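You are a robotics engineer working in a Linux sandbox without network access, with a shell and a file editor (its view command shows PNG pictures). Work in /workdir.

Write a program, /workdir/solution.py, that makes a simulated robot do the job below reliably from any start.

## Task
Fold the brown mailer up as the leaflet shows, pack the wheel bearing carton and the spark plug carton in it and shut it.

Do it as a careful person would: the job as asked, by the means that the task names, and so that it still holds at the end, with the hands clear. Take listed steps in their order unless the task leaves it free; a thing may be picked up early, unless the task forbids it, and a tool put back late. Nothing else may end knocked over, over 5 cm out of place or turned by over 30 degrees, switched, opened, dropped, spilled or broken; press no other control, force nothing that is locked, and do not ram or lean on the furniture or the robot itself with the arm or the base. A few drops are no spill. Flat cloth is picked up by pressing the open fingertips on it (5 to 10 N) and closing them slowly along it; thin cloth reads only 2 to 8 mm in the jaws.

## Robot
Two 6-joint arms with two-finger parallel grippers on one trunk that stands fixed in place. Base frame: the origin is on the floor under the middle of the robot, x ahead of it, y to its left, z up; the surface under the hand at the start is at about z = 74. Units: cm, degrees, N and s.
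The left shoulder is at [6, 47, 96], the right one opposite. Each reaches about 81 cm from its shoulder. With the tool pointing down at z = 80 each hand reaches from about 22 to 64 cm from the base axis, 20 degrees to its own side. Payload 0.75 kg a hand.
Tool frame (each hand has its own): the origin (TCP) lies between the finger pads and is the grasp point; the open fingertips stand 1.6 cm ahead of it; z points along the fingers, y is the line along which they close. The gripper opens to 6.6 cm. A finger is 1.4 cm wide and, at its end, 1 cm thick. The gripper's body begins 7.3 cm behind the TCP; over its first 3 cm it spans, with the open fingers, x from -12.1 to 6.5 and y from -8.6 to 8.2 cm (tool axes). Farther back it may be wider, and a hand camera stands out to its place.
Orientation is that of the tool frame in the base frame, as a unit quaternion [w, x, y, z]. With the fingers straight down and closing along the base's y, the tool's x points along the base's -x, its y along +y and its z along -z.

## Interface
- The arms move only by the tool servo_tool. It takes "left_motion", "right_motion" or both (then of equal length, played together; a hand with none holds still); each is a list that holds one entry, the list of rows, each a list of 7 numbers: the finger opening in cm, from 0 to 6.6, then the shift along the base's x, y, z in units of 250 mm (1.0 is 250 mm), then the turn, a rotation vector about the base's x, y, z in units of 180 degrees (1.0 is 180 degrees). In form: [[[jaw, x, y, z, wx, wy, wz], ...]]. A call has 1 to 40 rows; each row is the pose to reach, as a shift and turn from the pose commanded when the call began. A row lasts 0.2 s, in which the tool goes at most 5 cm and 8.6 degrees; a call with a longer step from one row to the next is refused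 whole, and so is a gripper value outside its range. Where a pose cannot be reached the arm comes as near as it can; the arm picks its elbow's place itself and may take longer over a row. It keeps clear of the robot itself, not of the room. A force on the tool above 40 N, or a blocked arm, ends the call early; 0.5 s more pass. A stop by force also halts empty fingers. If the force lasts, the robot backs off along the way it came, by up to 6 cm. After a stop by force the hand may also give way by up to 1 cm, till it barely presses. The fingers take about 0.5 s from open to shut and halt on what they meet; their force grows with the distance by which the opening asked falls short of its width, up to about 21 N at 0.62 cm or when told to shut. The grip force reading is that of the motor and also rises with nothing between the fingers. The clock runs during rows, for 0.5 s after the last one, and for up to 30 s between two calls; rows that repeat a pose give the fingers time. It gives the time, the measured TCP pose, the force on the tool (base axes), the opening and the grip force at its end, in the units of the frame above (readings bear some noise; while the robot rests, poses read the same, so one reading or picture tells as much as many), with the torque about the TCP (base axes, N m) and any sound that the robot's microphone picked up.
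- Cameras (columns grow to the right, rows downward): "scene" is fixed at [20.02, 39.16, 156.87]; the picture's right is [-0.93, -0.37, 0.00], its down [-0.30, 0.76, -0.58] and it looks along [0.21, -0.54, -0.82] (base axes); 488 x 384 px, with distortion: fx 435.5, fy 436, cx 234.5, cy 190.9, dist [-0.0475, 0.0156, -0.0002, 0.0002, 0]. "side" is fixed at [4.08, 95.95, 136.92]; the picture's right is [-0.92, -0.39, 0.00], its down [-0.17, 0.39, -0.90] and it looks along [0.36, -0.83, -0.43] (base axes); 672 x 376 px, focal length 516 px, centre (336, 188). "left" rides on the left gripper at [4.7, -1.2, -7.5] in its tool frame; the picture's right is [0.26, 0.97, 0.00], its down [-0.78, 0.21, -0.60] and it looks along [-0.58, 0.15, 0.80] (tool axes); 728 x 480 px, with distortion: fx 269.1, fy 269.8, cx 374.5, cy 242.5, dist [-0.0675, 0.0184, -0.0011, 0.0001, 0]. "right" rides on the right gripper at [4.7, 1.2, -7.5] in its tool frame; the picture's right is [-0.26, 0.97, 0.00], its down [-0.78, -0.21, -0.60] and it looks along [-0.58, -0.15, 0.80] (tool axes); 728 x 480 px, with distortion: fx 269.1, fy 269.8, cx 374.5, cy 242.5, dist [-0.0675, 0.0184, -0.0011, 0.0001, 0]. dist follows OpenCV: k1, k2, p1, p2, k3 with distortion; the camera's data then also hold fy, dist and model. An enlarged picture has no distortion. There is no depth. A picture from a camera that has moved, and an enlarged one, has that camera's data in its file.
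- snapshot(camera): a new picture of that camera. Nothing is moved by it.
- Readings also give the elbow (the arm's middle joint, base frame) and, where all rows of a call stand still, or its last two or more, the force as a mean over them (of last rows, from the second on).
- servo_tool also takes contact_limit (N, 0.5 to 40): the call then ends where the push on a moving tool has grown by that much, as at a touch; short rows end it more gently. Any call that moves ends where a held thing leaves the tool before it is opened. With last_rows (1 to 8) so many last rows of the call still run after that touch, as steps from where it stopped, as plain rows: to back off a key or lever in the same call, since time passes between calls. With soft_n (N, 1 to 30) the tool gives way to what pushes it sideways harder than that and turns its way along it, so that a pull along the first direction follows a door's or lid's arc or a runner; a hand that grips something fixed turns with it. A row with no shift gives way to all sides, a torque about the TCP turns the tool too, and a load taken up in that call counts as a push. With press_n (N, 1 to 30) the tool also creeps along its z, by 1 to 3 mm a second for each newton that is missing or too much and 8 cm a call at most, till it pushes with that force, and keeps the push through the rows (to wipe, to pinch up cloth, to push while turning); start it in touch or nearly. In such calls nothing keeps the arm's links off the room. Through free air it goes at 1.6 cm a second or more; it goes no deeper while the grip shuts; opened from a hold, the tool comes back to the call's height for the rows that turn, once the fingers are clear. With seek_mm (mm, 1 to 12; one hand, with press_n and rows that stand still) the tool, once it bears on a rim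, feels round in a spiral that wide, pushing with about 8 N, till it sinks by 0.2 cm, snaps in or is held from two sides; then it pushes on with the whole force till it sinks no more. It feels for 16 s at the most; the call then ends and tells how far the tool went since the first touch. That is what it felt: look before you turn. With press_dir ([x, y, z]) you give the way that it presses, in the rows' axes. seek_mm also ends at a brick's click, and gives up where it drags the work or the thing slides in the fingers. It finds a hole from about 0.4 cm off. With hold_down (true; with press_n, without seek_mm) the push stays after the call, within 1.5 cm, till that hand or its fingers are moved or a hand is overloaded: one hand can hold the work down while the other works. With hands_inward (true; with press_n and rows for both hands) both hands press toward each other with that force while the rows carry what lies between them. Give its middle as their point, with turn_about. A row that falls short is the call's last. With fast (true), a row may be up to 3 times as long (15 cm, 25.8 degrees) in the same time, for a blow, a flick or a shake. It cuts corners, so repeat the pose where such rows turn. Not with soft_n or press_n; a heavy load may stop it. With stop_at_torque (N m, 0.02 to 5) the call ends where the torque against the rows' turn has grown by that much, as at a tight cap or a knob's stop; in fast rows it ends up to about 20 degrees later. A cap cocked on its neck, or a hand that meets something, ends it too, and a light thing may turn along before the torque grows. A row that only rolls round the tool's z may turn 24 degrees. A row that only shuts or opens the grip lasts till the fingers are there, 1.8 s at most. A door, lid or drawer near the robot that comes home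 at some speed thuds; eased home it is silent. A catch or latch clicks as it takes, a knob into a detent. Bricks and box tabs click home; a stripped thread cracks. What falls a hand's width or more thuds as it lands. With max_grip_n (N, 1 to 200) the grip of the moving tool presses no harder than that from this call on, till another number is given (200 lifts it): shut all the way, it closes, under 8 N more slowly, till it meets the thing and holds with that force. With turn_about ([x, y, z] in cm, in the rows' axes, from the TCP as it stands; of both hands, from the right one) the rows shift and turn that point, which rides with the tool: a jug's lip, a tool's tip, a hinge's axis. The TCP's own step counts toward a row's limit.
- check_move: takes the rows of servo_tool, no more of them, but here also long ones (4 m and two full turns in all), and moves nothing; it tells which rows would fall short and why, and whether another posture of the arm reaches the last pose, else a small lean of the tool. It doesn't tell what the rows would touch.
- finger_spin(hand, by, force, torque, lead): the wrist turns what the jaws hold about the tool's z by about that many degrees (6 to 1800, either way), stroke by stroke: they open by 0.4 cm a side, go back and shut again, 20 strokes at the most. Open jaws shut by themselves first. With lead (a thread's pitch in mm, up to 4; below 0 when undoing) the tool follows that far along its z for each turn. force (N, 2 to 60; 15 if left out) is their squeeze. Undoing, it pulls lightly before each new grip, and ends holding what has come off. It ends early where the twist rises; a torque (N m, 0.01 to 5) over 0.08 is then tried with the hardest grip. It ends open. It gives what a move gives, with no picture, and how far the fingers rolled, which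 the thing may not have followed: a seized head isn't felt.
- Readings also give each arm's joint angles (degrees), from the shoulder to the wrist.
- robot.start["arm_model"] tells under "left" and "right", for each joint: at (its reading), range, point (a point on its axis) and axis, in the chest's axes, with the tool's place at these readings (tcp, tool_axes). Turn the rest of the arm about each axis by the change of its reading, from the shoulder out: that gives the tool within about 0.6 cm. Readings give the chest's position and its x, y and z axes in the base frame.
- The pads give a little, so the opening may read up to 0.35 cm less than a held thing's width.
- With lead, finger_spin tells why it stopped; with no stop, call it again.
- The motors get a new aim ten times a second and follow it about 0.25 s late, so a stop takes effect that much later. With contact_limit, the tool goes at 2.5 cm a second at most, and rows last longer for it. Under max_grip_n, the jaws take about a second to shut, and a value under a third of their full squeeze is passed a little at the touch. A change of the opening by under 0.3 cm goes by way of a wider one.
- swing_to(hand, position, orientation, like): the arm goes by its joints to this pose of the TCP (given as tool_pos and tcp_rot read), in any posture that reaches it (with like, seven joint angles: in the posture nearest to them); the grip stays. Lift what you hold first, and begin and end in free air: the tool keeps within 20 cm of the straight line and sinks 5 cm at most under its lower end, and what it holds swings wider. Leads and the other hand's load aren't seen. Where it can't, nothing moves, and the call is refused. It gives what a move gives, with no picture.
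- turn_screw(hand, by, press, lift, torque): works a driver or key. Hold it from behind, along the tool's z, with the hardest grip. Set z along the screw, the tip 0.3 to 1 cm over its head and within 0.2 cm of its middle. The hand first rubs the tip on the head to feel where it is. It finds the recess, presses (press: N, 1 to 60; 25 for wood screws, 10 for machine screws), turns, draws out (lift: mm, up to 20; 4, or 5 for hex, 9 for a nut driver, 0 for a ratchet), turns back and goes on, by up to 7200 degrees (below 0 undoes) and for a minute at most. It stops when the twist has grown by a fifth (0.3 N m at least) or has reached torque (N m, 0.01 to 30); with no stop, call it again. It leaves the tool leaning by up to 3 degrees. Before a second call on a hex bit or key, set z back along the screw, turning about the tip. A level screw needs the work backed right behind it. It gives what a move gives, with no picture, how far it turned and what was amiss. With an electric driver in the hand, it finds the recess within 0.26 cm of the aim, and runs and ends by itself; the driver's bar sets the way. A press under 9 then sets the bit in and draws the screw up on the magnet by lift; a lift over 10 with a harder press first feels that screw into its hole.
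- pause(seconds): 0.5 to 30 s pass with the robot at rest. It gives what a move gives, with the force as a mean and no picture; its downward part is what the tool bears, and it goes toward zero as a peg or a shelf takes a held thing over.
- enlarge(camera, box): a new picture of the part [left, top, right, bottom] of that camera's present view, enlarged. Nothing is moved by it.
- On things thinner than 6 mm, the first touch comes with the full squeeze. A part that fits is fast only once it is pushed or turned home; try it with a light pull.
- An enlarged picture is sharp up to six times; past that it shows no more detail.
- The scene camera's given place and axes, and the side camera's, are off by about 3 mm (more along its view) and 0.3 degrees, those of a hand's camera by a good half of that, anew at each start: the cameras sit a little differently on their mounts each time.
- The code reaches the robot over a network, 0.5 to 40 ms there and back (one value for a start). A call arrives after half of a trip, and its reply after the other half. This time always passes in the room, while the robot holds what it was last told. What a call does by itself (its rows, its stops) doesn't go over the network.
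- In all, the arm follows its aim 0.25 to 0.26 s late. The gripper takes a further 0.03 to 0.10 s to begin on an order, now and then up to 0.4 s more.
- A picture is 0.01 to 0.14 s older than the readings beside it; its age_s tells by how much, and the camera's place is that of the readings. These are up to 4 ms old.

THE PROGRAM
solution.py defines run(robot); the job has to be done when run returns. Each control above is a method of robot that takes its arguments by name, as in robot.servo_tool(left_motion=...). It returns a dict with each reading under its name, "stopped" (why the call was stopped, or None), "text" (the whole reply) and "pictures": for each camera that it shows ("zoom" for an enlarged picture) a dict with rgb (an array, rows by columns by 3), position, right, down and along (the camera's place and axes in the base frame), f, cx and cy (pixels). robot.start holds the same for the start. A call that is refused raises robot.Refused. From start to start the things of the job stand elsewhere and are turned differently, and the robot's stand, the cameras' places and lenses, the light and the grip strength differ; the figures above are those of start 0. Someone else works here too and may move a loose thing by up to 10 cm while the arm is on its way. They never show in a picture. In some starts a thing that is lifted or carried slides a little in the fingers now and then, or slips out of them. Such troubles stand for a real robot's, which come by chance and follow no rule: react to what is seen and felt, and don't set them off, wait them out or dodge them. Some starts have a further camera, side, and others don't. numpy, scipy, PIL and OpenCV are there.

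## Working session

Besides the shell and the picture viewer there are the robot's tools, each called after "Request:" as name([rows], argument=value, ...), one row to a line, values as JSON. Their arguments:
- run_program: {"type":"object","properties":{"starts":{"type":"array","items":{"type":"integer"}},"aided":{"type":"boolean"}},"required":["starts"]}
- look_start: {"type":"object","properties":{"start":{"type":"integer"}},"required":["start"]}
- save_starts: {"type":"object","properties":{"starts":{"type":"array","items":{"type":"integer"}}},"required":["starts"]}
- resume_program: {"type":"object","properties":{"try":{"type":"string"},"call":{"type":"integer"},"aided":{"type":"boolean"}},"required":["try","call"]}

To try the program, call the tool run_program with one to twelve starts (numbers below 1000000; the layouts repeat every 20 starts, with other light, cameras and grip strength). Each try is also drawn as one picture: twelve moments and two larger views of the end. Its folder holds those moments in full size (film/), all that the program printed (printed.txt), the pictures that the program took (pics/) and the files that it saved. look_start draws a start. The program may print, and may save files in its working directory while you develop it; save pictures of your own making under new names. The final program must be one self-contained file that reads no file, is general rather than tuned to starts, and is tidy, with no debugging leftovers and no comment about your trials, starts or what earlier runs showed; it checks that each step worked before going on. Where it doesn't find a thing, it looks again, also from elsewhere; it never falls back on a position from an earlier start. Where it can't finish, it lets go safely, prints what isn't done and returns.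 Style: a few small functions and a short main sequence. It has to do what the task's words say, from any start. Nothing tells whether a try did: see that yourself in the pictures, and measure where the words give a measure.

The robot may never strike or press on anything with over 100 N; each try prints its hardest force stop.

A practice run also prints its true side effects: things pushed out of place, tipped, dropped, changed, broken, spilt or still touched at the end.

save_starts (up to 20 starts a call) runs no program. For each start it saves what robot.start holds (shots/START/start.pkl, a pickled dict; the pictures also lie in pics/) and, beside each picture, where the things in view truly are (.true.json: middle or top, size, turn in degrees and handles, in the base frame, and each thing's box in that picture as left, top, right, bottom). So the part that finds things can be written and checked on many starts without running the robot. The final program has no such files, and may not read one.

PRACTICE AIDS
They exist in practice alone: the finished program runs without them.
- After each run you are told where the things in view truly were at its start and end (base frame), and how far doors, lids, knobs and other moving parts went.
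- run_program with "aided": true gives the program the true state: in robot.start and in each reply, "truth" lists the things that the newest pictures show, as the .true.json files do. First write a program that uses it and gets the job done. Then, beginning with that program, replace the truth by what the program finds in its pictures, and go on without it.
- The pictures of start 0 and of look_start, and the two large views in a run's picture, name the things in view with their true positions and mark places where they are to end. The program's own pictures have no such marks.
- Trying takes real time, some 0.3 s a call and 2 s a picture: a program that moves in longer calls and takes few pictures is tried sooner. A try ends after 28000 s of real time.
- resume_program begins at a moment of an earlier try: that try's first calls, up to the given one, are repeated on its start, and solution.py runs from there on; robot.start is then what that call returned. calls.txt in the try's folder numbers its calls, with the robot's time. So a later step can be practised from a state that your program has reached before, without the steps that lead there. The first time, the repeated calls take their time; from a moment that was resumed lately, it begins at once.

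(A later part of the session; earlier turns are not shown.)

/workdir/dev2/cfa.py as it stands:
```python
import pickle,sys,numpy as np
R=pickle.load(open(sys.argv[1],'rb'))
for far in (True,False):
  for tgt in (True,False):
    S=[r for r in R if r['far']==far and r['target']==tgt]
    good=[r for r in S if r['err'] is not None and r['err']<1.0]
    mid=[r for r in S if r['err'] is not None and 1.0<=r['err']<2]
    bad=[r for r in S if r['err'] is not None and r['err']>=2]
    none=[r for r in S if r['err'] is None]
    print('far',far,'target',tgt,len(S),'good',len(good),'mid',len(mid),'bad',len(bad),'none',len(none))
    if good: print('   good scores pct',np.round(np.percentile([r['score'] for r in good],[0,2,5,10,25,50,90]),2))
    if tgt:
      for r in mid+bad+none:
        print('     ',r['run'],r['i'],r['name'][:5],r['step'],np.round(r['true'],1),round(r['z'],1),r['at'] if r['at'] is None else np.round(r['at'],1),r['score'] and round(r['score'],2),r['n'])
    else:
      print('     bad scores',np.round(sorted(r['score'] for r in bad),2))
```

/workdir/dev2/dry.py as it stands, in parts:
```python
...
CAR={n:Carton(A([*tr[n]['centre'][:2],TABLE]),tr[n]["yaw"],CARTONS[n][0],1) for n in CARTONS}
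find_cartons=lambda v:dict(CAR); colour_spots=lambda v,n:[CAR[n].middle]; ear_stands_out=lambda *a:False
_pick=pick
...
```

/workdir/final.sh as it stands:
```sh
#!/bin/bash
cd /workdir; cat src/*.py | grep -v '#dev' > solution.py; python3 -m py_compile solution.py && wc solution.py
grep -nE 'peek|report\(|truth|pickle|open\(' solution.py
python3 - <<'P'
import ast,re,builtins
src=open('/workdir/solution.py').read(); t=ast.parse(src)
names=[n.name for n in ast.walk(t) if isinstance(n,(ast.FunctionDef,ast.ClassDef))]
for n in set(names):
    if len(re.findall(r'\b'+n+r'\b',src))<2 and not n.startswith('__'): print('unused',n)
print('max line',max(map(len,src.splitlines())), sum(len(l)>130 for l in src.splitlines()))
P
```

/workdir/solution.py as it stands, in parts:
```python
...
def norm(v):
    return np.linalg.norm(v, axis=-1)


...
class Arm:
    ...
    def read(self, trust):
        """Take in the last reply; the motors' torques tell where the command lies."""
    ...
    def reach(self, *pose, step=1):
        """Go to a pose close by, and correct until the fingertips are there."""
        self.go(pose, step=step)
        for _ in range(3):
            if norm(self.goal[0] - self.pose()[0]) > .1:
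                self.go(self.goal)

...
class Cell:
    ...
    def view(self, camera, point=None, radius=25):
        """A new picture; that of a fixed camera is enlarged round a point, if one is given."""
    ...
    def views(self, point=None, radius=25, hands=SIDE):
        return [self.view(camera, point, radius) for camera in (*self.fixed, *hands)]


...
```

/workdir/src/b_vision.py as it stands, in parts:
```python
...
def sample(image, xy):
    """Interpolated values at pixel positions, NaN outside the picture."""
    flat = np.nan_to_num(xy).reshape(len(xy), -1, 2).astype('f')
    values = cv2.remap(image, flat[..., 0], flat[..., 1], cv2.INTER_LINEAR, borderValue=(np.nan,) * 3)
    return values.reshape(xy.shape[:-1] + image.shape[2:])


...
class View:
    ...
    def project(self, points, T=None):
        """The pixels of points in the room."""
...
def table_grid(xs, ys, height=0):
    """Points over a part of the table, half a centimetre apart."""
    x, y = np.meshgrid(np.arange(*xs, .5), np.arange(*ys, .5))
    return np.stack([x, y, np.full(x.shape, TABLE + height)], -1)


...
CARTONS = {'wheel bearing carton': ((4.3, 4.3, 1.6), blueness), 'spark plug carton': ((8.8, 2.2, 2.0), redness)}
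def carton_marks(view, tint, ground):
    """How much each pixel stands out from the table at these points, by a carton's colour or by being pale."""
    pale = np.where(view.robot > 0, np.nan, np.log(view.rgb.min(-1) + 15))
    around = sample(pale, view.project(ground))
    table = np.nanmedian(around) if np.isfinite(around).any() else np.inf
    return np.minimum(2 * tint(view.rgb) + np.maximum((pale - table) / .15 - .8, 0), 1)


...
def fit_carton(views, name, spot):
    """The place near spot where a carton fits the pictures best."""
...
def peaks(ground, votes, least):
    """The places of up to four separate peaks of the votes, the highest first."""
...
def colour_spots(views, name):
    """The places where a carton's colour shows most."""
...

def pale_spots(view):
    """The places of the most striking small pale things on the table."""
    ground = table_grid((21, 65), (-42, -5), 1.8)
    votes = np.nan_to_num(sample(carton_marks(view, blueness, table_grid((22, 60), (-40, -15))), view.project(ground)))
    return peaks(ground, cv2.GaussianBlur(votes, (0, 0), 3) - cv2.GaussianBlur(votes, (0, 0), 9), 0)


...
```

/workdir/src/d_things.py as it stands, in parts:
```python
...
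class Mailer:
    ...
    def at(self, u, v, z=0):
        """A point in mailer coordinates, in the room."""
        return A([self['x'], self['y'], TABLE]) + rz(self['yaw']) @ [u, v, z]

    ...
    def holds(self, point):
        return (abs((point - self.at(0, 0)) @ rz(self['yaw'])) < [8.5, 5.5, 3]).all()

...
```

```bash
cd /workdir; python3 - <<'E'
p='src/b_vision.py'; s=open(p).read()
a=s.index('def pale_spots')
new='''def pale_cartons(view):
    """The names and places of cartons told by their shape alone, among the small pale things within reach."""
    ground = table_grid((21, 65), (-42, -5), 1.8)
    votes = np.nan_to_num(sample(carton_marks(view, blueness, table_grid((22, 60), (-40, -15))), view.project(ground)))
    for spot in peaks(ground, cv2.GaussianBlur(votes, (0, 0), 3) - cv2.GaussianBlur(votes, (0, 0), 9), 0):
        fits = {name: fit_carton([view], name, spot) for name in CARTONS}
        name = max(fits, key=lambda key: fits[key].score)
        if fits[name].score > .95 and fits[name].middle[0] < 65:
            yield name, fits[name]


def best_fit(cartons):
    return max(filter(None, cartons), key=lambda carton: carton.score, default=None)


def is_clear(carton):
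    """Whether a fit is good enough to be the carton, and not something else of its colour."""
    return carton is not None and carton.score > .66


def find_cartons(views):
    """The best fit for each carton: by its colour or, where glare washes that out, by its shape in the last view."""
    cartons = {name: best_fit(fit_carton(views, name, spot) for spot in colour_spots(views, name)) for name in CARTONS}
    if not all(map(is_clear, cartons.values())):
        for name, carton in pale_cartons(views[-1]):
            taken = any(is_clear(other) and norm(other.middle - carton.middle) < 3 for other in cartons.values())
            if not taken and not is_clear(cartons[name]):
                cartons[name] = carton
    return {name: carton for name, carton in cartons.items() if carton}
'''
open(p,'w').write(s[:a]+new)
E
time python3 dev2/cf.py cf_new.pkl; python3 dev2/cfa.py cf_new.pkl | grep -v 109; ./final.sh; diff solution.py dev2/final_c/solution.txt | head -150
```

```text
52 950 0.7156247572547371
far True target True 320 good 318 mid 0 bad 0 none 2
   good scores pct [0.59 0.71 0.74 0.79 0.87 0.96 1.19]
      052_start25 1 wheel set_ [ 26.4 -16.9] 74.8 None None 3
      052_start25 2 wheel set_ [ 26.4 -16.9] 74.8 None None 3
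far True target False 338 good 328 mid 1 bad 2 none 7
   good scores pct [0.53 0.63 0.72 0.75 0.88 0.96 1.17]
     bad scores [0.53 0.7 ]
far False target True 137 good 129 mid 1 bad 7 none 0
   good scores pct [0.67 0.82 0.83 0.88 0.96 1.03 1.17]
      062_start83 5 spark set_ [ 29.6 -27.2] 75.0 [ 27.8 -27.2] 0.69 3
      050_start35 3 wheel set_ [ 42.6 -30.8] 74.8 [ 38.5 -27.6] 0.5 3
far False target False 155 good 108 mid 2 bad 6 none 39
   good scores pct [0.54 0.57 0.58 0.61 0.69 0.78 0.98]
     bad scores [0.54 0.54 0.58 0.59 0.61 0.62]
 1599 10027 72753 solution.py
unused run
max line 129 0
566,576c566,567
< def peaks(ground, votes, least):
<     """The places of up to four separate peaks of the votes, the highest first."""
<     for _ in range(4):
<         if votes.max() > least:
<             spot = ground.reshape(-1, 3)[votes.argmax()]
<             votes = np.where(norm(ground - spot) < 6, least, votes)
<             yield spot
< 
< 
< def colour_spots(views, name):
<     """The places where a carton's colour shows most."""
---
> def spot_carton(views, name):
>     """The place where a carton's colour shows most, or None."""
582c573,574
<     return peaks(ground, cv2.GaussianBlur(votes, (0, 0), 2.2), .15)
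---
>     votes = cv2.GaussianBlur(votes, (0, 0), 2.2)
>     return ground.reshape(-1, 3)[votes.argmax()] if votes.max() > .15 else None
585,587c577,579
< def pale_cartons(view):
<     """The names and places of cartons told by their shape alone, among the small pale things within reach."""
<     ground = table_grid((21, 65), (-42, -5), 1.8)
---
> def pale_spots(view):
>     """The places of the three most striking small pale things on the table."""
>     ground = table_grid(*CARTON_AREA, 1.8)
589,602c581,585
<     for spot in peaks(ground, cv2.GaussianBlur(votes, (0, 0), 3) - cv2.GaussianBlur(votes, (0, 0), 9), 0):
<         fits = {name: fit_carton([view], name, spot) for name in CARTONS}
<         name = max(fits, key=lambda key: fits[key].score)
<         if fits[name].score > .95 and fits[name].middle[0] < 65:
<             yield name, fits[name]
< 
< 
< def best_fit(cartons):
<     return max(filter(None, cartons), key=lambda carton: carton.score, default=None)
< 
< 
< def is_clear(carton):
<     """Whether a fit is good enough to be the carton, and not something else of its colour."""
<     return carton is not None and carton.score > .66
---
>     votes = cv2.GaussianBlur(votes, (0, 0), 3) - cv2.GaussianBlur(votes, (0, 0), 9)
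>     for _ in range(3):
>         spot = ground.reshape(-1, 3)[votes.argmax()]
>         votes[norm(ground - spot) < 6] = 0
>         yield spot
606,613c589,596
<     """The best fit for each carton: by its colour or, where glare washes that out, by its shape in the last view."""
<     cartons = {name: best_fit(fit_carton(views, name, spot) for spot in colour_spots(views, name)) for name in CARTONS}
<     if not all(map(is_clear, cartons.values())):
<         for name, carton in pale_cartons(views[-1]):
<             taken = any(is_clear(other) and norm(other.middle - carton.middle) < 3 for other in cartons.values())
<             if not taken and not is_clear(cartons[name]):
<                 cartons[name] = carton
<     return {name: carton for name, carton in cartons.items() if carton}
---
>     """The cartons that are seen: by their colour or, where glare washes that out, by their shape in the last view."""
>     cartons = {name: fit_carton(views, name, spot) for name in CARTONS if (spot := spot_carton(views, name)) is not None}
>     for spot in pale_spots(views[-1]) if len(cartons) < len(CARTONS) else ():
>         fits = {name: fit_carton(views[-1:], name, spot) for name in CARTONS}
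>         name = max(fits, key=lambda key: fits[key].score)
>         if fits[name].score > .95 and all(norm(other.middle - fits[name].middle) > 3 for other in cartons.values()):
>             cartons.setdefault(name, fits[name])
>     return cartons
837c820
<         return (abs((point - self.at(0, 0)) @ rz(self['yaw'])) < [8.5, 5.5, 3]).all()
---
>         return point is not None and (abs((point - self.at(0, 0)) @ rz(self['yaw'])) < [8.5, 5.5, 3]).all()
925c908
<         if is_clear(cartons.get(name)):
---
>         if name in cartons:
933,934c916
<     found = find_cartons(views).get(name)
<     return found if is_clear(found) else best_fit([found, fit_carton(views, name, carton.middle)])
---
>     return find_cartons(views).get(name) or fit_carton(views, name, carton.middle)
1008c990
<     return any(map(box.holds, colour_spots(cell.views(box.at(0, 0), 14), name)))
---
>     return box.holds(spot_carton(cell.views(box.at(0, 0), 14), name))
real	3m24.470s
user	6m17.641s
sys	0m22.287s
```

```bash
cd /workdir; python3 - <<'E'
p='src/e_steps.py'; s=open(p).read()
a="    return any(map(box.holds, colour_spots(cell.views(box.at(0, 0), 14), name)))"
assert a in s; s=s.replace(a,"    return box.holds(next(colour_spots(cell.views(box.at(0, 0), 14), name), None))"); open(p,'w').write(s)
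E
cp dev2/final_c/d_things.py src/d_things.py; sed -i 's/colour_spots=lambda v,n:\[CAR\[n\].middle\]/colour_spots=lambda v,n:iter([CAR[n].middle])/' dev2/dry.py; ./mk.sh; python3 dev2/dry.py 11 2>&1 | tail -2; ./final.sh; mkdir -p dev2/final_d; cp src/*.py dev2/final_d/; cp solution.py dev2/final_d/solution.txt; diff solution.py dev2/final_c/solution.txt | tail -16
```

```text
The mailer is packed and shut.
looks 52 t 1035.2000000000007
 1599 10032 72777 solution.py
unused run
max line 129 0
>         if fits[name].score > .95 and all(norm(other.middle - fits[name].middle) > 3 for other in cartons.values()):
>             cartons.setdefault(name, fits[name])
>     return cartons
925c908
<         if is_clear(cartons.get(name)):
---
>         if name in cartons:
933,934c916
<     found = find_cartons(views).get(name)
<     return found if is_clear(found) else best_fit([found, fit_carton(views, name, carton.middle)])
---
>     return find_cartons(views).get(name) or fit_carton(views, name, carton.middle)
1008c990
<     return box.holds(next(colour_spots(cell.views(box.at(0, 0), 14), name), None))
---
>     return box.holds(spot_carton(cell.views(box.at(0, 0), 14), name))
```

Request:
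run_program(starts=[109,120,121,122,123,124,125,126,127,128,129])

```text
start 109: the program ran to its end; ended at 1331 s after 760 calls; force stops 0; side effects: none; picture: runs/070_start109/film.png
truly, at the start (base frame, cm): brown mailer middle [32.7, 4.7, 74.1], turned -64.0 degrees; wheel bearing carton middle [53.9, -20.9, 74.8], turned -137.0 degrees; brown mailer inside top [33.0, 4.9, 74.2], turned -64.0 degrees; spark plug carton middle [30.4, -25.4, 75.0], turned 151.0 degrees; brown mailer front wall middle [25.9, 1.4, 74.1], turned to 0.0 degrees (shut 90.0, open 0.0); brown mailer left front ear middle [21.5, 10.7, 74.1], turned to -0.0 degrees (shut 90.0, open 0.0); brown mailer left outer wall middle [27.6, 15.1, 74.1], turned to -0.0 degrees (shut 90.0, open 0.0); brown mailer right front ear middle [30.6, -7.8, 74.1], turned to -0.0 degrees (shut 90.0, open 0.0); brown mailer back wall middle [39.4, 8.1, 74.1], turned to -0.0 degrees (shut 90.0, open 0.0); brown mailer right inner wall middle [40.5, -11.3, 74.1], turned to -0.0 degrees (shut 90.0, open 0.0); brown mailer right outer wall middle [37.8, -5.6, 74.1], turned to -0.0 degrees (shut 90.0, open 0.0); brown mailer left wall top middle [26.2, 17.9, 74.1], turned to -0.0 degrees (shut 90.0, open 0.0); brown mailer right wall top middle [39.2, -8.5, 74.1], turned to -0.0 degrees (shut 90.0, open 0.0); brown mailer left back ear middle [34.7, 17.2, 74.1], turned to 0.0 degrees (shut 90.0, open 0.0); brown mailer right back ear middle [43.8, -1.3, 74.1], turned to 0.0 degrees (shut 90.0, open 0.0); brown mailer left inner wall middle [24.8, 20.7, 74.1], turned to -0.0 degrees (shut 90.0, open 0.0)
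truly, at the end (base frame, cm): brown mailer middle [37.1, 0.7, 74.1], turned -89.0 degrees; spark plug carton middle [39.1, 3.2, 75.2], turned -89.0 degrees; brown mailer left wall top middle [37.0, 9.1, 80.0], turned to 88.1 degrees (shut 90.0, open 0.0); brown mailer right wall top middle [37.2, -7.6, 80.0], turned to 86.6 degrees (shut 90.0, open 0.0); brown mailer left outer wall middle [37.0, 9.3, 77.1], turned to 89.5 degrees (shut 90.0, open 0.0); brown mailer left lid wing middle [37.1, 8.5, 77.6], turned to 91.1 degrees (shut 90.0, open 0.0); brown mailer left inner wall middle [37.0, 8.8, 77.1], turned to 91.2 degrees (shut 90.0, open 0.0); brown mailer right outer wall middle [37.2, -7.9, 77.1], turned to 89.5 degrees (shut 90.0, open 0.0); brown mailer right lid wing middle [37.3, -7.0, 77.6], turned to 89.0 degrees (shut 90.0, open 0.0); brown mailer right inner wall middle [37.2, -7.3, 77.2], turned to 92.7 degrees (shut 90.0, open 0.0); brown mailer right back ear middle [39.8, -7.6, 76.8], turned to 89.4 degrees (shut 90.0, open 0.0); brown mailer lid middle [37.1, 0.7, 79.8], turned to 91.5 degrees (shut 90.0, open 0.0); folded work t-shirt middle [45.2, 40.5, 76.9], turned -89.0 degrees; brown mailer front wall middle [32.5, 0.7, 77.0], turned to 89.2 degrees (shut 90.0, open 0.0); brown mailer tuck flap middle [32.7, 0.7, 76.9], turned to 88.1 degrees (shut 90.0, open 0.0); brown mailer back wall middle [41.7, 0.8, 77.1], turned to 91.1 degrees (shut 90.0, open 0.0)
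truly, parts that move: brown mailer front wall turns from 90 (shut) to 0 (open) degrees: 0 at the start, 0 to 141.2 on the way, 89.2 at the end; brown mailer left front ear turns from 90 (shut) to 0 (open) degrees: -0 at the start, -3.6 to 145.2 on the way, 89.4 at the end; brown mailer left outer wall turns from 90 (shut) to 0 (open) degrees: -0 at the start, -1.1 to 90.6 on the way, 89.5 at the end; brown mailer right front ear turns from 90 (shut) to 0 (open) degrees: -0 at the start, -4.1 to 143.6 on the way, 89.4 at the end; brown mailer back wall turns from 90 (shut) to 0 (open) degrees: -0 at the start, -0.6 to 152.6 on the way, 91.1 at the end; brown mailer right inner wall turns from 90 (shut) to 0 (open) degrees: -0 at the start, -0 to 108.4 on the way, 92.7 at the end; brown mailer right outer wall turns from 90 (shut) to 0 (open) degrees: -0 at the start, -2.2 to 90.4 on the way, 89.5 at the end; brown mailer left wall top turns from 90 (shut) to 0 (open) degrees: -0 at the start, -0 to 89.7 on the way, 88.1 at the end
roll side -1: the tab has not clicked home
pack wheel bearing carton: the wheel bearing carton is not in the mailer
pack wheel bearing carton: the wheel bearing carton was not found
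The mailer is packed and shut.

start 120: the program ran to its end; ended at 1193 s after 658 calls; force stops 0; side effects: none; picture: runs/070_start120/film.png
truly, at the start (base frame, cm): brown mailer middle [38.1, -1.4, 74.1], turned -81.0 degrees; wheel bearing carton middle [38.2, -27.2, 74.8], turned 101.0 degrees; brown mailer inside top [38.5, -1.4, 74.2], turned -81.0 degrees; spark plug carton middle [56.6, -22.1, 75.0], turned -37.0 degrees; brown mailer left outer wall middle [36.2, 10.0, 74.1], turned to -0.0 degrees (shut 90.0, open 0.0); brown mailer left front ear middle [29.1, 7.6, 74.1], turned to -0.0 degrees (shut 90.0, open 0.0); brown mailer left wall top middle [35.7, 13.1, 74.1], turned to -0.0 degrees (shut 90.0, open 0.0); brown mailer front wall middle [30.7, -2.6, 74.1], turned to 0.0 degrees (shut 90.0, open 0.0); brown mailer left back ear middle [43.7, 10.0, 74.1], turned to 0.0 degrees (shut 90.0, open 0.0); brown mailer left inner wall middle [35.2, 16.2, 74.1], turned to -0.0 degrees (shut 90.0, open 0.0); brown mailer back wall middle [45.5, -0.2, 74.1], turned to -0.0 degrees (shut 90.0, open 0.0); brown mailer left lid wing middle [51.3, 10.8, 74.1], turned to 0.0 degrees (shut 90.0, open 0.0); brown mailer right inner wall middle [41.0, -19.0, 74.1], turned to -0.0 degrees (shut 90.0, open 0.0); brown mailer right front ear middle [32.5, -12.8, 74.1], turned to -0.0 degrees (shut 90.0, open 0.0); brown mailer lid middle [52.9, 1.0, 74.1], turned to -0.0 degrees (shut 90.0, open 0.0); brown mailer right outer wall middle [39.9, -12.8, 74.1], turned to -0.0 degrees (shut 90.0, open 0.0)
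truly, at the end (base frame, cm): brown mailer middle [37.5, 0.8, 74.1], turned -88.0 degrees; wheel bearing carton middle [36.8, -3.5, 75.0], turned -88.0 degrees; brown mailer inside top [37.9, 0.9, 74.2], turned -88.0 degrees; spark plug carton middle [39.7, 3.6, 75.2], turned 97.0 degrees; brown mailer left wall top middle [37.3, 9.2, 80.0], turned to 88.2 degrees (shut 90.0, open 0.0); brown mailer right wall top middle [37.7, -7.5, 80.0], turned to 88.7 degrees (shut 90.0, open 0.0); brown mailer left outer wall middle [37.3, 9.4, 77.1], turned to 89.5 degrees (shut 90.0, open 0.0); brown mailer left lid wing middle [37.4, 8.5, 77.6], turned to 91.8 degrees (shut 90.0, open 0.0); brown mailer left front ear middle [34.6, 9.1, 76.9], turned to 89.4 degrees (shut 90.0, open 0.0); brown mailer left inner wall middle [37.3, 8.9, 77.1], turned to 91.0 degrees (shut 90.0, open 0.0); brown mailer left back ear middle [39.8, 9.3, 76.8], turned to 89.4 degrees (shut 90.0, open 0.0); brown mailer right front ear middle [35.1, -7.6, 76.9], turned to 89.4 degrees (shut 90.0, open 0.0); brown mailer right outer wall middle [37.7, -7.8, 77.1], turned to 89.5 degrees (shut 90.0, open 0.0); brown mailer right lid wing middle [37.8, -6.8, 77.6], turned to 92.0 degrees (shut 90.0, open 0.0); brown mailer right inner wall middle [37.7, -7.2, 77.1], turned to 90.6 degrees (shut 90.0, open 0.0); brown mailer right back ear middle [40.3, -7.4, 76.8], turned to 89.4 degrees (shut 90.0, open 0.0)
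truly, parts that move: brown mailer left outer wall turns from 90 (shut) to 0 (open) degrees: -0 at the start, -1.5 to 90.3 on the way, 89.5 at the end; brown mailer left front ear turns from 90 (shut) to 0 (open) degrees: -0 at the start, -4.3 to 145.3 on the way, 89.4 at the end; brown mailer left wall top turns from 90 (shut) to 0 (open) degrees: -0 at the start, -0.3 to 98.9 on the way, 88.2 at the end; brown mailer front wall turns from 90 (shut) to 0 (open) degrees: 0 at the start, 0 to 141.9 on the way, 89.2 at the end; brown mailer left back ear turns from 90 (shut) to 0 (open) degrees: 0 at the start, -27.5 to 140.6 on the way, 89.4 at the end; brown mailer left inner wall turns from 90 (shut) to 0 (open) degrees: -0 at the start, -0 to 108.2 on the way, 91 at the end; brown mailer back wall turns from 90 (shut) to 0 (open) degrees: -0 at the start, -0.4 to 152.7 on the way, 91 at the end; brown mailer left lid wing turns from 90 (shut) to 0 (open) degrees: 0 at the start, -1 to 156.8 on the way, 91.8 at the end
The mailer is packed and shut.

start 121: the program ran to its end; ended at 1270 s after 712 calls; force stops 0; side effects: none; picture: runs/070_start121/film.png
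truly, at the start (base frame, cm): brown mailer middle [41.5, 6.9, 74.1], turned -152.0 degrees; wheel bearing carton middle [60.6, -27.1, 74.8], turned 25.0 degrees; brown mailer inside top [41.7, 6.5, 74.2], turned -152.0 degrees; spark plug carton middle [40.6, -32.6, 75.0], turned 15.0 degrees; brown mailer right front ear middle [28.9, 8.6, 74.1], turned to -0.0 degrees (shut 90.0, open 0.0); brown mailer front wall middle [38.0, 13.5, 74.1], turned to 0.0 degrees (shut 90.0, open 0.0); brown mailer right outer wall middle [31.3, 1.5, 74.1], turned to -0.0 degrees (shut 90.0, open 0.0); brown mailer right wall top middle [28.4, 0.0, 74.1], turned to -0.0 degrees (shut 90.0, open 0.0); brown mailer right inner wall middle [25.7, -1.4, 74.1], turned to -0.0 degrees (shut 90.0, open 0.0); brown mailer right back ear middle [35.8, -4.5, 74.1], turned to 0.0 degrees (shut 90.0, open 0.0); brown mailer back wall middle [45.0, 0.2, 74.1], turned to -0.0 degrees (shut 90.0, open 0.0); brown mailer left front ear middle [47.2, 18.2, 74.1], turned to -0.0 degrees (shut 90.0, open 0.0); brown mailer left outer wall middle [51.7, 12.2, 74.1], turned to -0.0 degrees (shut 90.0, open 0.0); brown mailer right lid wing middle [39.7, -11.1, 74.1], turned to 0.0 degrees (shut 90.0, open 0.0); brown mailer left back ear middle [54.1, 5.1, 74.1], turned to 0.0 degrees (shut 90.0, open 0.0); brown mailer left wall top middle [54.6, 13.7, 74.1], turned to -0.0 degrees (shut 90.0, open 0.0)
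truly, at the end (base frame, cm): brown mailer middle [37.9, 1.4, 74.1], turned -90.0 degrees; wheel bearing carton middle [37.5, -3.1, 75.0], turned 89.0 degrees; brown mailer inside top [38.3, 1.4, 74.2], turned -90.0 degrees; spark plug carton middle [40.0, 3.5, 75.2], turned 95.0 degrees; brown mailer left wall top middle [37.8, 9.8, 80.0], turned to 89.2 degrees (shut 90.0, open 0.0); brown mailer right wall top middle [37.9, -6.9, 80.0], turned to 92.6 degrees (shut 90.0, open 0.0); brown mailer left outer wall middle [37.8, 10.0, 77.1], turned to 89.5 degrees (shut 90.0, open 0.0); brown mailer left lid wing middle [37.9, 9.1, 77.6], turned to 93.0 degrees (shut 90.0, open 0.0); brown mailer left front ear middle [35.2, 9.8, 76.9], turned to 89.4 degrees (shut 90.0, open 0.0); brown mailer left inner wall middle [37.8, 9.5, 77.1], turned to 90.1 degrees (shut 90.0, open 0.0); brown mailer left back ear middle [40.4, 9.8, 76.8], turned to 89.4 degrees (shut 90.0, open 0.0); brown mailer right outer wall middle [37.9, -7.2, 77.1], turned to 89.5 degrees (shut 90.0, open 0.0); brown mailer right front ear middle [35.2, -6.9, 76.9], turned to 89.4 degrees (shut 90.0, open 0.0); brown mailer right lid wing middle [37.9, -6.2, 77.6], turned to 92.2 degrees (shut 90.0, open 0.0); brown mailer right inner wall middle [37.9, -6.7, 77.1], turned to 86.7 degrees (shut 90.0, open 0.0); brown mailer right back ear middle [40.4, -6.9, 76.8], turned to 89.4 degrees (shut 90.0, open 0.0)
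truly, parts that move: brown mailer right front ear turns from 90 (shut) to 0 (open) degrees: -0 at the start, -5.3 to 141.1 on the way, 89.4 at the end; brown mailer front wall turns from 90 (shut) to 0 (open) degrees: 0 at the start, -0.4 to 141.9 on the way, 89.2 at the end; brown mailer right outer wall turns from 90 (shut) to 0 (open) degrees: -0 at the start, -0.7 to 90.3 on the way, 89.5 at the end; brown mailer right wall top turns from 90 (shut) to 0 (open) degrees: -0 at the start, -0 to 103.2 on the way, 92.6 at the end; brown mailer right inner wall turns from 90 (shut) to 0 (open) degrees: -0 at the start, -0.1 to 107.9 on the way, 86.7 at the end; brown mailer right back ear turns from 90 (shut) to 0 (open) degrees: 0 at the start, -13.4 to 137.7 on the way, 89.4 at the end; brown mailer back wall turns from 90 (shut) to 0 (open) degrees: -0 at the start, -0.5 to 152.8 on the way, 91.1 at the end; brown mailer left front ear turns from 90 (shut) to 0 (open) degrees: -0 at the start, -4.3 to 144.2 on the way, 89.4 at the end
The mailer is packed and shut.

start 122: the program ran to its end; ended at 1219 s after 645 calls; force stops 0; side effects: none; picture: runs/070_start122/film.png
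truly, at the start (base frame, cm): brown mailer middle [34.9, 1.5, 74.1], turned -85.0 degrees; wheel bearing carton middle [33.3, -32.7, 74.8], turned 107.0 degrees; brown mailer inside top [35.3, 1.5, 74.2], turned -85.0 degrees; spark plug carton middle [30.7, -24.1, 75.0], turned -122.0 degrees; brown mailer right inner wall middle [36.5, -16.3, 74.1], turned to -0.0 degrees (shut 90.0, open 0.0); brown mailer right wall top middle [36.2, -13.2, 74.1], turned to -0.0 degrees (shut 90.0, open 0.0); brown mailer front wall middle [27.4, 0.8, 74.1], turned to 0.0 degrees (shut 90.0, open 0.0); brown mailer right outer wall middle [36.0, -10.0, 74.1], turned to -0.0 degrees (shut 90.0, open 0.0); brown mailer left front ear middle [26.6, 11.1, 74.1], turned to -0.0 degrees (shut 90.0, open 0.0); brown mailer right front ear middle [28.5, -9.5, 74.1], turned to -0.0 degrees (shut 90.0, open 0.0); brown mailer right back ear middle [43.2, -8.1, 74.1], turned to 0.0 degrees (shut 90.0, open 0.0); brown mailer left outer wall middle [33.8, 13.0, 74.1], turned to -0.0 degrees (shut 90.0, open 0.0); brown mailer back wall middle [42.4, 2.2, 74.1], turned to -0.0 degrees (shut 90.0, open 0.0); brown mailer left wall top middle [33.5, 16.1, 74.1], turned to -0.0 degrees (shut 90.0, open 0.0); brown mailer right lid wing middle [50.8, -7.0, 74.1], turned to 0.0 degrees (shut 90.0, open 0.0); brown mailer left back ear middle [41.3, 12.4, 74.1], turned to 0.0 degrees (shut 90.0, open 0.0)
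truly, at the end (base frame, cm): brown mailer middle [37.4, 1.0, 74.1], turned -89.0 degrees; wheel bearing carton middle [36.8, -3.4, 75.0], turned -88.0 degrees; brown mailer inside top [37.8, 1.0, 74.2], turned -89.0 degrees; spark plug carton middle [39.1, 3.4, 75.2], turned -83.0 degrees; brown mailer left wall top middle [37.3, 9.4, 80.0], turned to 88.6 degrees (shut 90.0, open 0.0); brown mailer right wall top middle [37.6, -7.3, 80.0], turned to 87.6 degrees (shut 90.0, open 0.0); brown mailer left outer wall middle [37.3, 9.6, 77.1], turned to 89.5 degrees (shut 90.0, open 0.0); brown mailer left lid wing middle [37.4, 8.7, 77.6], turned to 92.2 degrees (shut 90.0, open 0.0); brown mailer left front ear middle [34.6, 9.3, 76.9], turned to 89.4 degrees (shut 90.0, open 0.0); brown mailer left inner wall middle [37.3, 9.1, 77.1], turned to 90.7 degrees (shut 90.0, open 0.0); brown mailer left back ear middle [39.8, 9.5, 76.8], turned to 89.4 degrees (shut 90.0, open 0.0); brown mailer right outer wall middle [37.6, -7.6, 77.1], turned to 89.5 degrees (shut 90.0, open 0.0); brown mailer right front ear middle [34.9, -7.4, 76.9], turned to 89.4 degrees (shut 90.0, open 0.0); brown mailer right lid wing middle [37.7, -6.6, 77.6], turned to 92.4 degrees (shut 90.0, open 0.0); brown mailer right inner wall middle [37.6, -7.0, 77.1], turned to 91.7 degrees (shut 90.0, open 0.0); brown mailer right back ear middle [40.2, -7.3, 76.8], turned to 89.4 degrees (shut 90.0, open 0.0)
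truly, parts that move: brown mailer right inner wall turns from 90 (shut) to 0 (open) degrees: -0 at the start, -0 to 109.4 on the way, 91.7 at the end; brown mailer right wall top turns from 90 (shut) to 0 (open) degrees: -0 at the start, -0 to 90 on the way, 87.6 at the end; brown mailer front wall turns from 90 (shut) to 0 (open) degrees: 0 at the start, 0 to 141.9 on the way, 89.2 at the end; brown mailer right outer wall turns from 90 (shut) to 0 (open) degrees: -0 at the start, -2 to 90.4 on the way, 89.5 at the end; brown mailer left front ear turns from 90 (shut) to 0 (open) degrees: -0 at the start, -4.3 to 146.6 on the way, 89.4 at the end; brown mailer right front ear turns from 90 (shut) to 0 (open) degrees: -0 at the start, -5.3 to 142 on the way, 89.4 at the end; brown mailer right back ear turns from 90 (shut) to 0 (open) degrees: 0 at the start, -13.3 to 139.1 on the way, 89.4 at the end; brown mailer left outer wall turns from 90 (shut) to 0 (open) degrees: -0 at the start, -1.3 to 90.4 on the way, 89.5 at the end
set aside spark plug carton: the carton is not in the fingers
The mailer is packed and shut.

start 123: the program ran to its end; ended at 1223 s after 616 calls; force stops 0; side effects: none; picture: runs/070_start123/film.png
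truly, at the start (base frame, cm): brown mailer middle [34.2, -1.5, 74.1], turned -103.0 degrees; wheel bearing carton middle [55.1, -18.9, 74.8], turned 70.0 degrees; brown mailer inside top [34.6, -1.6, 74.2], turned -103.0 degrees; spark plug carton middle [28.1, -27.3, 75.0], turned -139.0 degrees; brown mailer left outer wall middle [36.7, 9.7, 74.1], turned to -0.0 degrees (shut 90.0, open 0.0); brown mailer left wall top middle [37.4, 12.8, 74.1], turned to -0.0 degrees (shut 90.0, open 0.0); brown mailer left front ear middle [29.3, 10.2, 74.1], turned to -0.0 degrees (shut 90.0, open 0.0); brown mailer left inner wall middle [38.1, 15.9, 74.1], turned to -0.0 degrees (shut 90.0, open 0.0); brown mailer left back ear middle [43.7, 6.9, 74.1], turned to 0.0 degrees (shut 90.0, open 0.0); brown mailer front wall middle [26.9, 0.1, 74.1], turned to 0.0 degrees (shut 90.0, open 0.0); brown mailer back wall middle [41.6, -3.2, 74.1], turned to -0.0 degrees (shut 90.0, open 0.0); brown mailer right inner wall middle [30.3, -18.9, 74.1], turned to -0.0 degrees (shut 90.0, open 0.0); brown mailer right wall top middle [31.0, -15.9, 74.1], turned to -0.0 degrees (shut 90.0, open 0.0); brown mailer left lid wing middle [51.0, 4.9, 74.1], turned to 0.0 degrees (shut 90.0, open 0.0); brown mailer right outer wall middle [31.7, -12.8, 74.1], turned to -0.0 degrees (shut 90.0, open 0.0); brown mailer right back ear middle [39.1, -13.2, 74.1], turned to 0.0 degrees (shut 90.0, open 0.0)
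truly, at the end (base frame, cm): brown mailer middle [38.5, 1.1, 74.1], turned -89.0 degrees; wheel bearing carton middle [37.6, -3.3, 75.0], turned -179.0 degrees; brown mailer inside top [38.9, 1.2, 74.2], turned -89.0 degrees; spark plug carton middle [40.3, 3.7, 75.2], turned -85.0 degrees; brown mailer left wall top middle [38.3, 9.5, 80.0], turned to 88.8 degrees (shut 90.0, open 0.0); brown mailer right wall top middle [38.6, -7.2, 80.0], turned to 87.2 degrees (shut 90.0, open 0.0); brown mailer left outer wall middle [38.3, 9.7, 77.1], turned to 89.5 degrees (shut 90.0, open 0.0); brown mailer left lid wing middle [38.4, 8.8, 77.6], turned to 92.0 degrees (shut 90.0, open 0.0); brown mailer left front ear middle [35.6, 9.4, 76.9], turned to 89.4 degrees (shut 90.0, open 0.0); brown mailer left inner wall middle [38.3, 9.2, 77.1], turned to 90.5 degrees (shut 90.0, open 0.0); brown mailer left back ear middle [40.8, 9.6, 76.8], turned to 89.4 degrees (shut 90.0, open 0.0); brown mailer right outer wall middle [38.6, -7.5, 77.1], turned to 89.5 degrees (shut 90.0, open 0.0); brown mailer right lid wing middle [38.7, -6.6, 77.6], turned to 91.1 degrees (shut 90.0, open 0.0); brown mailer right inner wall middle [38.6, -6.9, 77.1], turned to 92.1 degrees (shut 90.0, open 0.0); brown mailer right back ear middle [41.2, -7.2, 76.8], turned to 89.4 degrees (shut 90.0, open 0.0); brown mailer lid middle [38.5, 1.1, 79.8], turned to 91.6 degrees (shut 90.0, open 0.0)
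truly, parts that move: brown mailer left outer wall turns from 90 (shut) to 0 (open) degrees: -0 at the start, -1.2 to 90.4 on the way, 89.5 at the end; brown mailer left wall top turns from 90 (shut) to 0 (open) degrees: -0 at the start, -0.2 to 102.9 on the way, 88.8 at the end; brown mailer left front ear turns from 90 (shut) to 0 (open) degrees: -0 at the start, -4 to 142.3 on the way, 89.4 at the end; brown mailer left inner wall turns from 90 (shut) to 0 (open) degrees: -0 at the start, -0 to 108.7 on the way, 90.5 at the end; brown mailer left back ear turns from 90 (shut) to 0 (open) degrees: 0 at the start, -23.5 to 138.3 on the way, 89.4 at the end; brown mailer front wall turns from 90 (shut) to 0 (open) degrees: 0 at the start, 0 to 141.6 on the way, 89.2 at the end; brown mailer back wall turns from 90 (shut) to 0 (open) degrees: -0 at the start, -0.5 to 150.5 on the way, 91 at the end; brown mailer right inner wall turns from 90 (shut) to 0 (open) degrees: -0 at the start, -0 to 108.2 on the way, 92.1 at the end
The mailer is packed and shut.

start 124: the program ran to its end; ended at 1304 s after 757 calls; force stops 0; side effects: none; picture: runs/070_start124/film.png
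truly, at the start (base frame, cm): brown mailer middle [40.0, 5.6, 74.1], turned 175.0 degrees; wheel bearing carton middle [29.5, -22.6, 74.8], turned -13.0 degrees; brown mailer inside top [39.9, 5.2, 74.2], turned 175.0 degrees; spark plug carton middle [45.3, -25.4, 75.0], turned -125.0 degrees; brown mailer right front ear middle [30.4, 13.9, 74.1], turned to -0.0 degrees (shut 90.0, open 0.0); brown mailer right outer wall middle [28.5, 6.7, 74.1], turned to -0.0 degrees (shut 90.0, open 0.0); brown mailer front wall middle [40.7, 13.1, 74.1], turned to 0.0 degrees (shut 90.0, open 0.0); brown mailer tuck flap middle [37.9, -16.4, 74.1], turned to -0.0 degrees (shut 90.0, open 0.0); brown mailer right wall top middle [25.3, 7.0, 74.1], turned to -0.0 degrees (shut 90.0, open 0.0); brown mailer right back ear middle [29.0, -0.8, 74.1], turned to 0.0 degrees (shut 90.0, open 0.0); brown mailer right inner wall middle [22.2, 7.3, 74.1], turned to -0.0 degrees (shut 90.0, open 0.0); brown mailer back wall middle [39.3, -1.9, 74.1], turned to -0.0 degrees (shut 90.0, open 0.0); brown mailer lid middle [38.6, -9.3, 74.1], turned to -0.0 degrees (shut 90.0, open 0.0); brown mailer right lid wing middle [28.7, -8.4, 74.1], turned to 0.0 degrees (shut 90.0, open 0.0); brown mailer left front ear middle [50.9, 12.0, 74.1], turned to -0.0 degrees (shut 90.0, open 0.0); brown mailer left lid wing middle [48.5, -10.3, 74.1], turned to 0.0 degrees (shut 90.0, open 0.0)
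truly, at the end (base frame, cm): brown mailer middle [38.2, 1.0, 74.1], turned -90.0 degrees; wheel bearing carton middle [37.8, -3.4, 75.0], turned 90.0 degrees; spark plug carton middle [39.9, 3.5, 75.2], turned -86.0 degrees; brown mailer left wall top middle [38.3, 9.4, 80.0], turned to 89.7 degrees (shut 90.0, open 0.0); brown mailer right wall top middle [38.2, -7.4, 80.0], turned to 87.7 degrees (shut 90.0, open 0.0); brown mailer left lid wing middle [38.4, 8.8, 77.6], turned to 89.4 degrees (shut 90.0, open 0.0); brown mailer left outer wall middle [38.3, 9.6, 77.1], turned to 89.5 degrees (shut 90.0, open 0.0); brown mailer left front ear middle [35.7, 9.4, 76.9], turned to 89.4 degrees (shut 90.0, open 0.0); brown mailer left inner wall middle [38.3, 9.1, 77.1], turned to 89.6 degrees (shut 90.0, open 0.0); brown mailer left back ear middle [40.9, 9.3, 76.8], turned to 89.4 degrees (shut 90.0, open 0.0); brown mailer right outer wall middle [38.2, -7.6, 77.1], turned to 89.5 degrees (shut 90.0, open 0.0); brown mailer right lid wing middle [38.2, -6.7, 77.6], turned to 92.4 degrees (shut 90.0, open 0.0); brown mailer right inner wall middle [38.2, -7.1, 77.1], turned to 91.6 degrees (shut 90.0, open 0.0); brown mailer right back ear middle [40.7, -7.4, 76.8], turned to 89.4 degrees (shut 90.0, open 0.0); brown mailer lid middle [38.2, 1.0, 79.8], turned to 91.5 degrees (shut 90.0, open 0.0); brown mailer front wall middle [33.6, 1.0, 77.0], turned to 89.2 degrees (shut 90.0, open 0.0)
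truly, parts that move: brown mailer right front ear turns from 90 (shut) to 0 (open) degrees: -0 at the start, -4.8 to 146.6 on the way, 89.4 at the end; brown mailer right outer wall turns from 90 (shut) to 0 (open) degrees: -0 at the start, -1.3 to 90.2 on the way, 89.5 at the end; brown mailer front wall turns from 90 (shut) to 0 (open) degrees: 0 at the start, -0.4 to 141.6 on the way, 89.2 at the end; brown mailer tuck flap turns from 90 (shut) to 0 (open) degrees: -0 at the start, -0 to 117.4 on the way, 88.1 at the end; brown mailer right wall top turns from 90 (shut) to 0 (open) degrees: -0 at the start, -0.1 to 89.5 on the way, 87.7 at the end; brown mailer right back ear turns from 90 (shut) to 0 (open) degrees: 0 at the start, -13.2 to 139.7 on the way, 89.4 at the end; brown mailer right inner wall turns from 90 (shut) to 0 (open) degrees: -0 at the start, -0 to 108.4 on the way, 91.6 at the end; brown mailer back wall turns from 90 (shut) to 0 (open) degrees: -0 at the start, -0.5 to 152 on the way, 91.1 at the end
pack wheel bearing carton: the carton is not in the fingers
The mailer is packed and shut.

start 125: the program ran to its end; ended at 1227 s after 666 calls; force stops 0; side effects: none; picture: runs/070_start125/film.png
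truly, at the start (base frame, cm): brown mailer middle [37.2, 4.8, 74.1], turned -66.0 degrees; wheel bearing carton middle [26.5, -16.6, 74.8], turned -164.0 degrees; brown mailer inside top [37.6, 4.9, 74.2], turned -66.0 degrees; spark plug carton middle [43.1, -26.2, 75.0], turned 171.0 degrees; brown mailer right inner wall middle [44.4, -11.6, 74.1], turned to -0.0 degrees (shut 90.0, open 0.0); brown mailer right front ear middle [34.6, -7.6, 74.1], turned to -0.0 degrees (shut 90.0, open 0.0); brown mailer right wall top middle [43.1, -8.7, 74.1], turned to -0.0 degrees (shut 90.0, open 0.0); brown mailer front wall middle [30.3, 1.8, 74.1], turned to 0.0 degrees (shut 90.0, open 0.0); brown mailer left front ear middle [26.3, 11.3, 74.1], turned to -0.0 degrees (shut 90.0, open 0.0); brown mailer right outer wall middle [41.8, -5.8, 74.1], turned to -0.0 degrees (shut 90.0, open 0.0); brown mailer left outer wall middle [32.6, 15.4, 74.1], turned to -0.0 degrees (shut 90.0, open 0.0); brown mailer left wall top middle [31.3, 18.3, 74.1], turned to -0.0 degrees (shut 90.0, open 0.0); brown mailer left inner wall middle [30.0, 21.1, 74.1], turned to -0.0 degrees (shut 90.0, open 0.0); brown mailer back wall middle [44.1, 7.8, 74.1], turned to -0.0 degrees (shut 90.0, open 0.0); brown mailer left back ear middle [39.8, 17.2, 74.1], turned to 0.0 degrees (shut 90.0, open 0.0); brown mailer right back ear middle [48.1, -1.7, 74.1], turned to 0.0 degrees (shut 90.0, open 0.0)
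truly, at the end (base frame, cm): brown mailer middle [38.0, 1.3, 74.1], turned -88.0 degrees; wheel bearing carton middle [37.8, -3.2, 75.0], turned 3.0 degrees; brown mailer inside top [38.4, 1.3, 74.2], turned -88.0 degrees; spark plug carton middle [40.1, 3.7, 75.2], turned -84.0 degrees; brown mailer left wall top middle [37.7, 9.6, 80.0], turned to 92.6 degrees (shut 90.0, open 0.0); brown mailer right wall top middle [38.2, -7.1, 80.0], turned to 90.4 degrees (shut 90.0, open 0.0); brown mailer left outer wall middle [37.7, 9.9, 77.1], turned to 89.5 degrees (shut 90.0, open 0.0); brown mailer left lid wing middle [37.8, 8.9, 77.6], turned to 93.5 degrees (shut 90.0, open 0.0); brown mailer left front ear middle [35.1, 9.5, 76.9], turned to 89.4 degrees (shut 90.0, open 0.0); brown mailer left inner wall middle [37.7, 9.3, 77.1], turned to 86.7 degrees (shut 90.0, open 0.0); brown mailer left back ear middle [40.3, 9.7, 76.8], turned to 89.4 degrees (shut 90.0, open 0.0); brown mailer right outer wall middle [38.2, -7.3, 77.1], turned to 89.5 degrees (shut 90.0, open 0.0); brown mailer right front ear middle [35.5, -7.2, 76.9], turned to 89.4 degrees (shut 90.0, open 0.0); brown mailer right lid wing middle [38.2, -6.4, 77.6], turned to 91.7 degrees (shut 90.0, open 0.0); brown mailer right inner wall middle [38.2, -6.8, 77.1], turned to 88.9 degrees (shut 90.0, open 0.0); brown mailer right back ear middle [40.8, -7.0, 76.8], turned to 89.4 degrees (shut 90.0, open 0.0)
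truly, parts that move: brown mailer right inner wall turns from 90 (shut) to 0 (open) degrees: -0 at the start, -0.1 to 108.2 on the way, 88.9 at the end; brown mailer right front ear turns from 90 (shut) to 0 (open) degrees: -0 at the start, -5.4 to 144.7 on the way, 89.4 at the end; brown mailer right wall top turns from 90 (shut) to 0 (open) degrees: -0 at the start, -0.2 to 95.1 on the way, 90.4 at the end; brown mailer front wall turns from 90 (shut) to 0 (open) degrees: 0 at the start, 0 to 142.1 on the way, 89.2 at the end; brown mailer left front ear turns from 90 (shut) to 0 (open) degrees: -0 at the start, -4.6 to 145.5 on the way, 89.4 at the end; brown mailer right outer wall turns from 90 (shut) to 0 (open) degrees: -0 at the start, -1.7 to 90.4 on the way, 89.5 at the end; brown mailer left outer wall turns from 90 (shut) to 0 (open) degrees: -0 at the start, -1.4 to 90.4 on the way, 89.5 at the end; brown mailer left wall top turns from 90 (shut) to 0 (open) degrees: -0 at the start, -0.3 to 103.6 on the way, 92.6 at the end
The mailer is packed and shut.

start 126: the program ran to its end; ended at 1205 s after 660 calls; force stops 0; side effects: none; picture: runs/070_start126/film.png
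truly, at the start (base frame, cm): brown mailer middle [35.7, -1.7, 74.1], turned -126.0 degrees; wheel bearing carton middle [31.5, -27.4, 74.8], turned 106.0 degrees; brown mailer inside top [36.1, -1.9, 74.2], turned -126.0 degrees; spark plug carton middle [53.8, -23.6, 75.1], turned 148.0 degrees; brown mailer left front ear middle [35.8, 11.0, 74.1], turned to -0.0 degrees (shut 90.0, open 0.0); brown mailer front wall middle [29.6, 2.7, 74.1], turned to -0.0 degrees (shut 90.0, open 0.0); brown mailer left outer wall middle [42.5, 7.7, 74.1], turned to -0.0 degrees (shut 90.0, open 0.0); brown mailer left wall top middle [44.4, 10.3, 74.1], turned to -0.0 degrees (shut 90.0, open 0.0); brown mailer left inner wall middle [46.2, 12.8, 74.1], turned to -0.0 degrees (shut 90.0, open 0.0); brown mailer left back ear middle [47.8, 2.4, 74.1], turned to 0.0 degrees (shut 90.0, open 0.0); brown mailer back wall middle [41.9, -6.1, 74.1], turned to -0.0 degrees (shut 90.0, open 0.0); brown mailer right front ear middle [23.7, -5.7, 74.1], turned to 0.0 degrees (shut 90.0, open 0.0); brown mailer right outer wall middle [29.0, -11.0, 74.1], turned to 0.0 degrees (shut 90.0, open 0.0); brown mailer right back ear middle [35.6, -14.3, 74.1], turned to 0.0 degrees (shut 90.0, open 0.0); brown mailer left lid wing middle [53.7, -2.4, 74.1], turned to 0.0 degrees (shut 90.0, open 0.0); brown mailer right wall top middle [27.1, -13.6, 74.1], turned to -0.0 degrees (shut 90.0, open 0.0)
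truly, at the end (base frame, cm): brown mailer middle [38.2, 1.6, 74.1], turned -88.0 degrees; wheel bearing carton middle [37.6, -3.0, 75.0], turned -89.0 degrees; brown mailer inside top [38.6, 1.6, 74.2], turned -88.0 degrees; spark plug carton middle [40.0, 4.0, 75.2], turned -86.0 degrees; brown mailer left wall top middle [38.0, 9.9, 80.0], turned to 87.9 degrees (shut 90.0, open 0.0); brown mailer right wall top middle [38.4, -6.8, 80.0], turned to 88.6 degrees (shut 90.0, open 0.0); brown mailer left outer wall middle [38.0, 10.2, 77.1], turned to 89.5 degrees (shut 90.0, open 0.0); brown mailer left lid wing middle [38.1, 9.2, 77.6], turned to 92.3 degrees (shut 90.0, open 0.0); brown mailer left front ear middle [35.3, 9.9, 76.9], turned to 89.4 degrees (shut 90.0, open 0.0); brown mailer left inner wall middle [38.0, 9.7, 77.1], turned to 91.4 degrees (shut 90.0, open 0.0); brown mailer left back ear middle [40.5, 10.0, 76.8], turned to 89.4 degrees (shut 90.0, open 0.0); brown mailer right outer wall middle [38.4, -7.0, 77.1], turned to 89.5 degrees (shut 90.0, open 0.0); brown mailer right front ear middle [35.8, -6.9, 76.9], turned to 89.4 degrees (shut 90.0, open 0.0); brown mailer right lid wing middle [38.5, -6.1, 77.6], turned to 91.0 degrees (shut 90.0, open 0.0); brown mailer right inner wall middle [38.4, -6.5, 77.1], turned to 90.7 degrees (shut 90.0, open 0.0); brown mailer right back ear middle [41.0, -6.7, 76.8], turned to 89.4 degrees (shut 90.0, open 0.0)
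truly, parts that move: brown mailer left front ear turns from 90 (shut) to 0 (open) degrees: -0 at the start, -4.2 to 144.7 on the way, 89.4 at the end; brown mailer front wall turns from 90 (shut) to 0 (open) degrees: -0 at the start, -0 to 141.8 on the way, 89.2 at the end; brown mailer left outer wall turns from 90 (shut) to 0 (open) degrees: -0 at the start, -1.2 to 90.2 on the way, 89.5 at the end; brown mailer left wall top turns from 90 (shut) to 0 (open) degrees: -0 at the start, -0.1 to 90.6 on the way, 87.9 at the end; brown mailer left inner wall turns from 90 (shut) to 0 (open) degrees: -0 at the start, -0 to 108.1 on the way, 91.4 at the end; brown mailer left back ear turns from 90 (shut) to 0 (open) degrees: 0 at the start, -29.7 to 138.8 on the way, 89.4 at the end; brown mailer back wall turns from 90 (shut) to 0 (open) degrees: -0 at the start, -0.5 to 153.3 on the way, 91 at the end; brown mailer right front ear turns from 90 (shut) to 0 (open) degrees: 0 at the start, -5.2 to 145.5 on the way, 89.4 at the end
The mailer is packed and shut.

start 127: the program ran to its end; ended at 1278 s after 683 calls; force stops 0; side effects: none; picture: runs/070_start127/film.png
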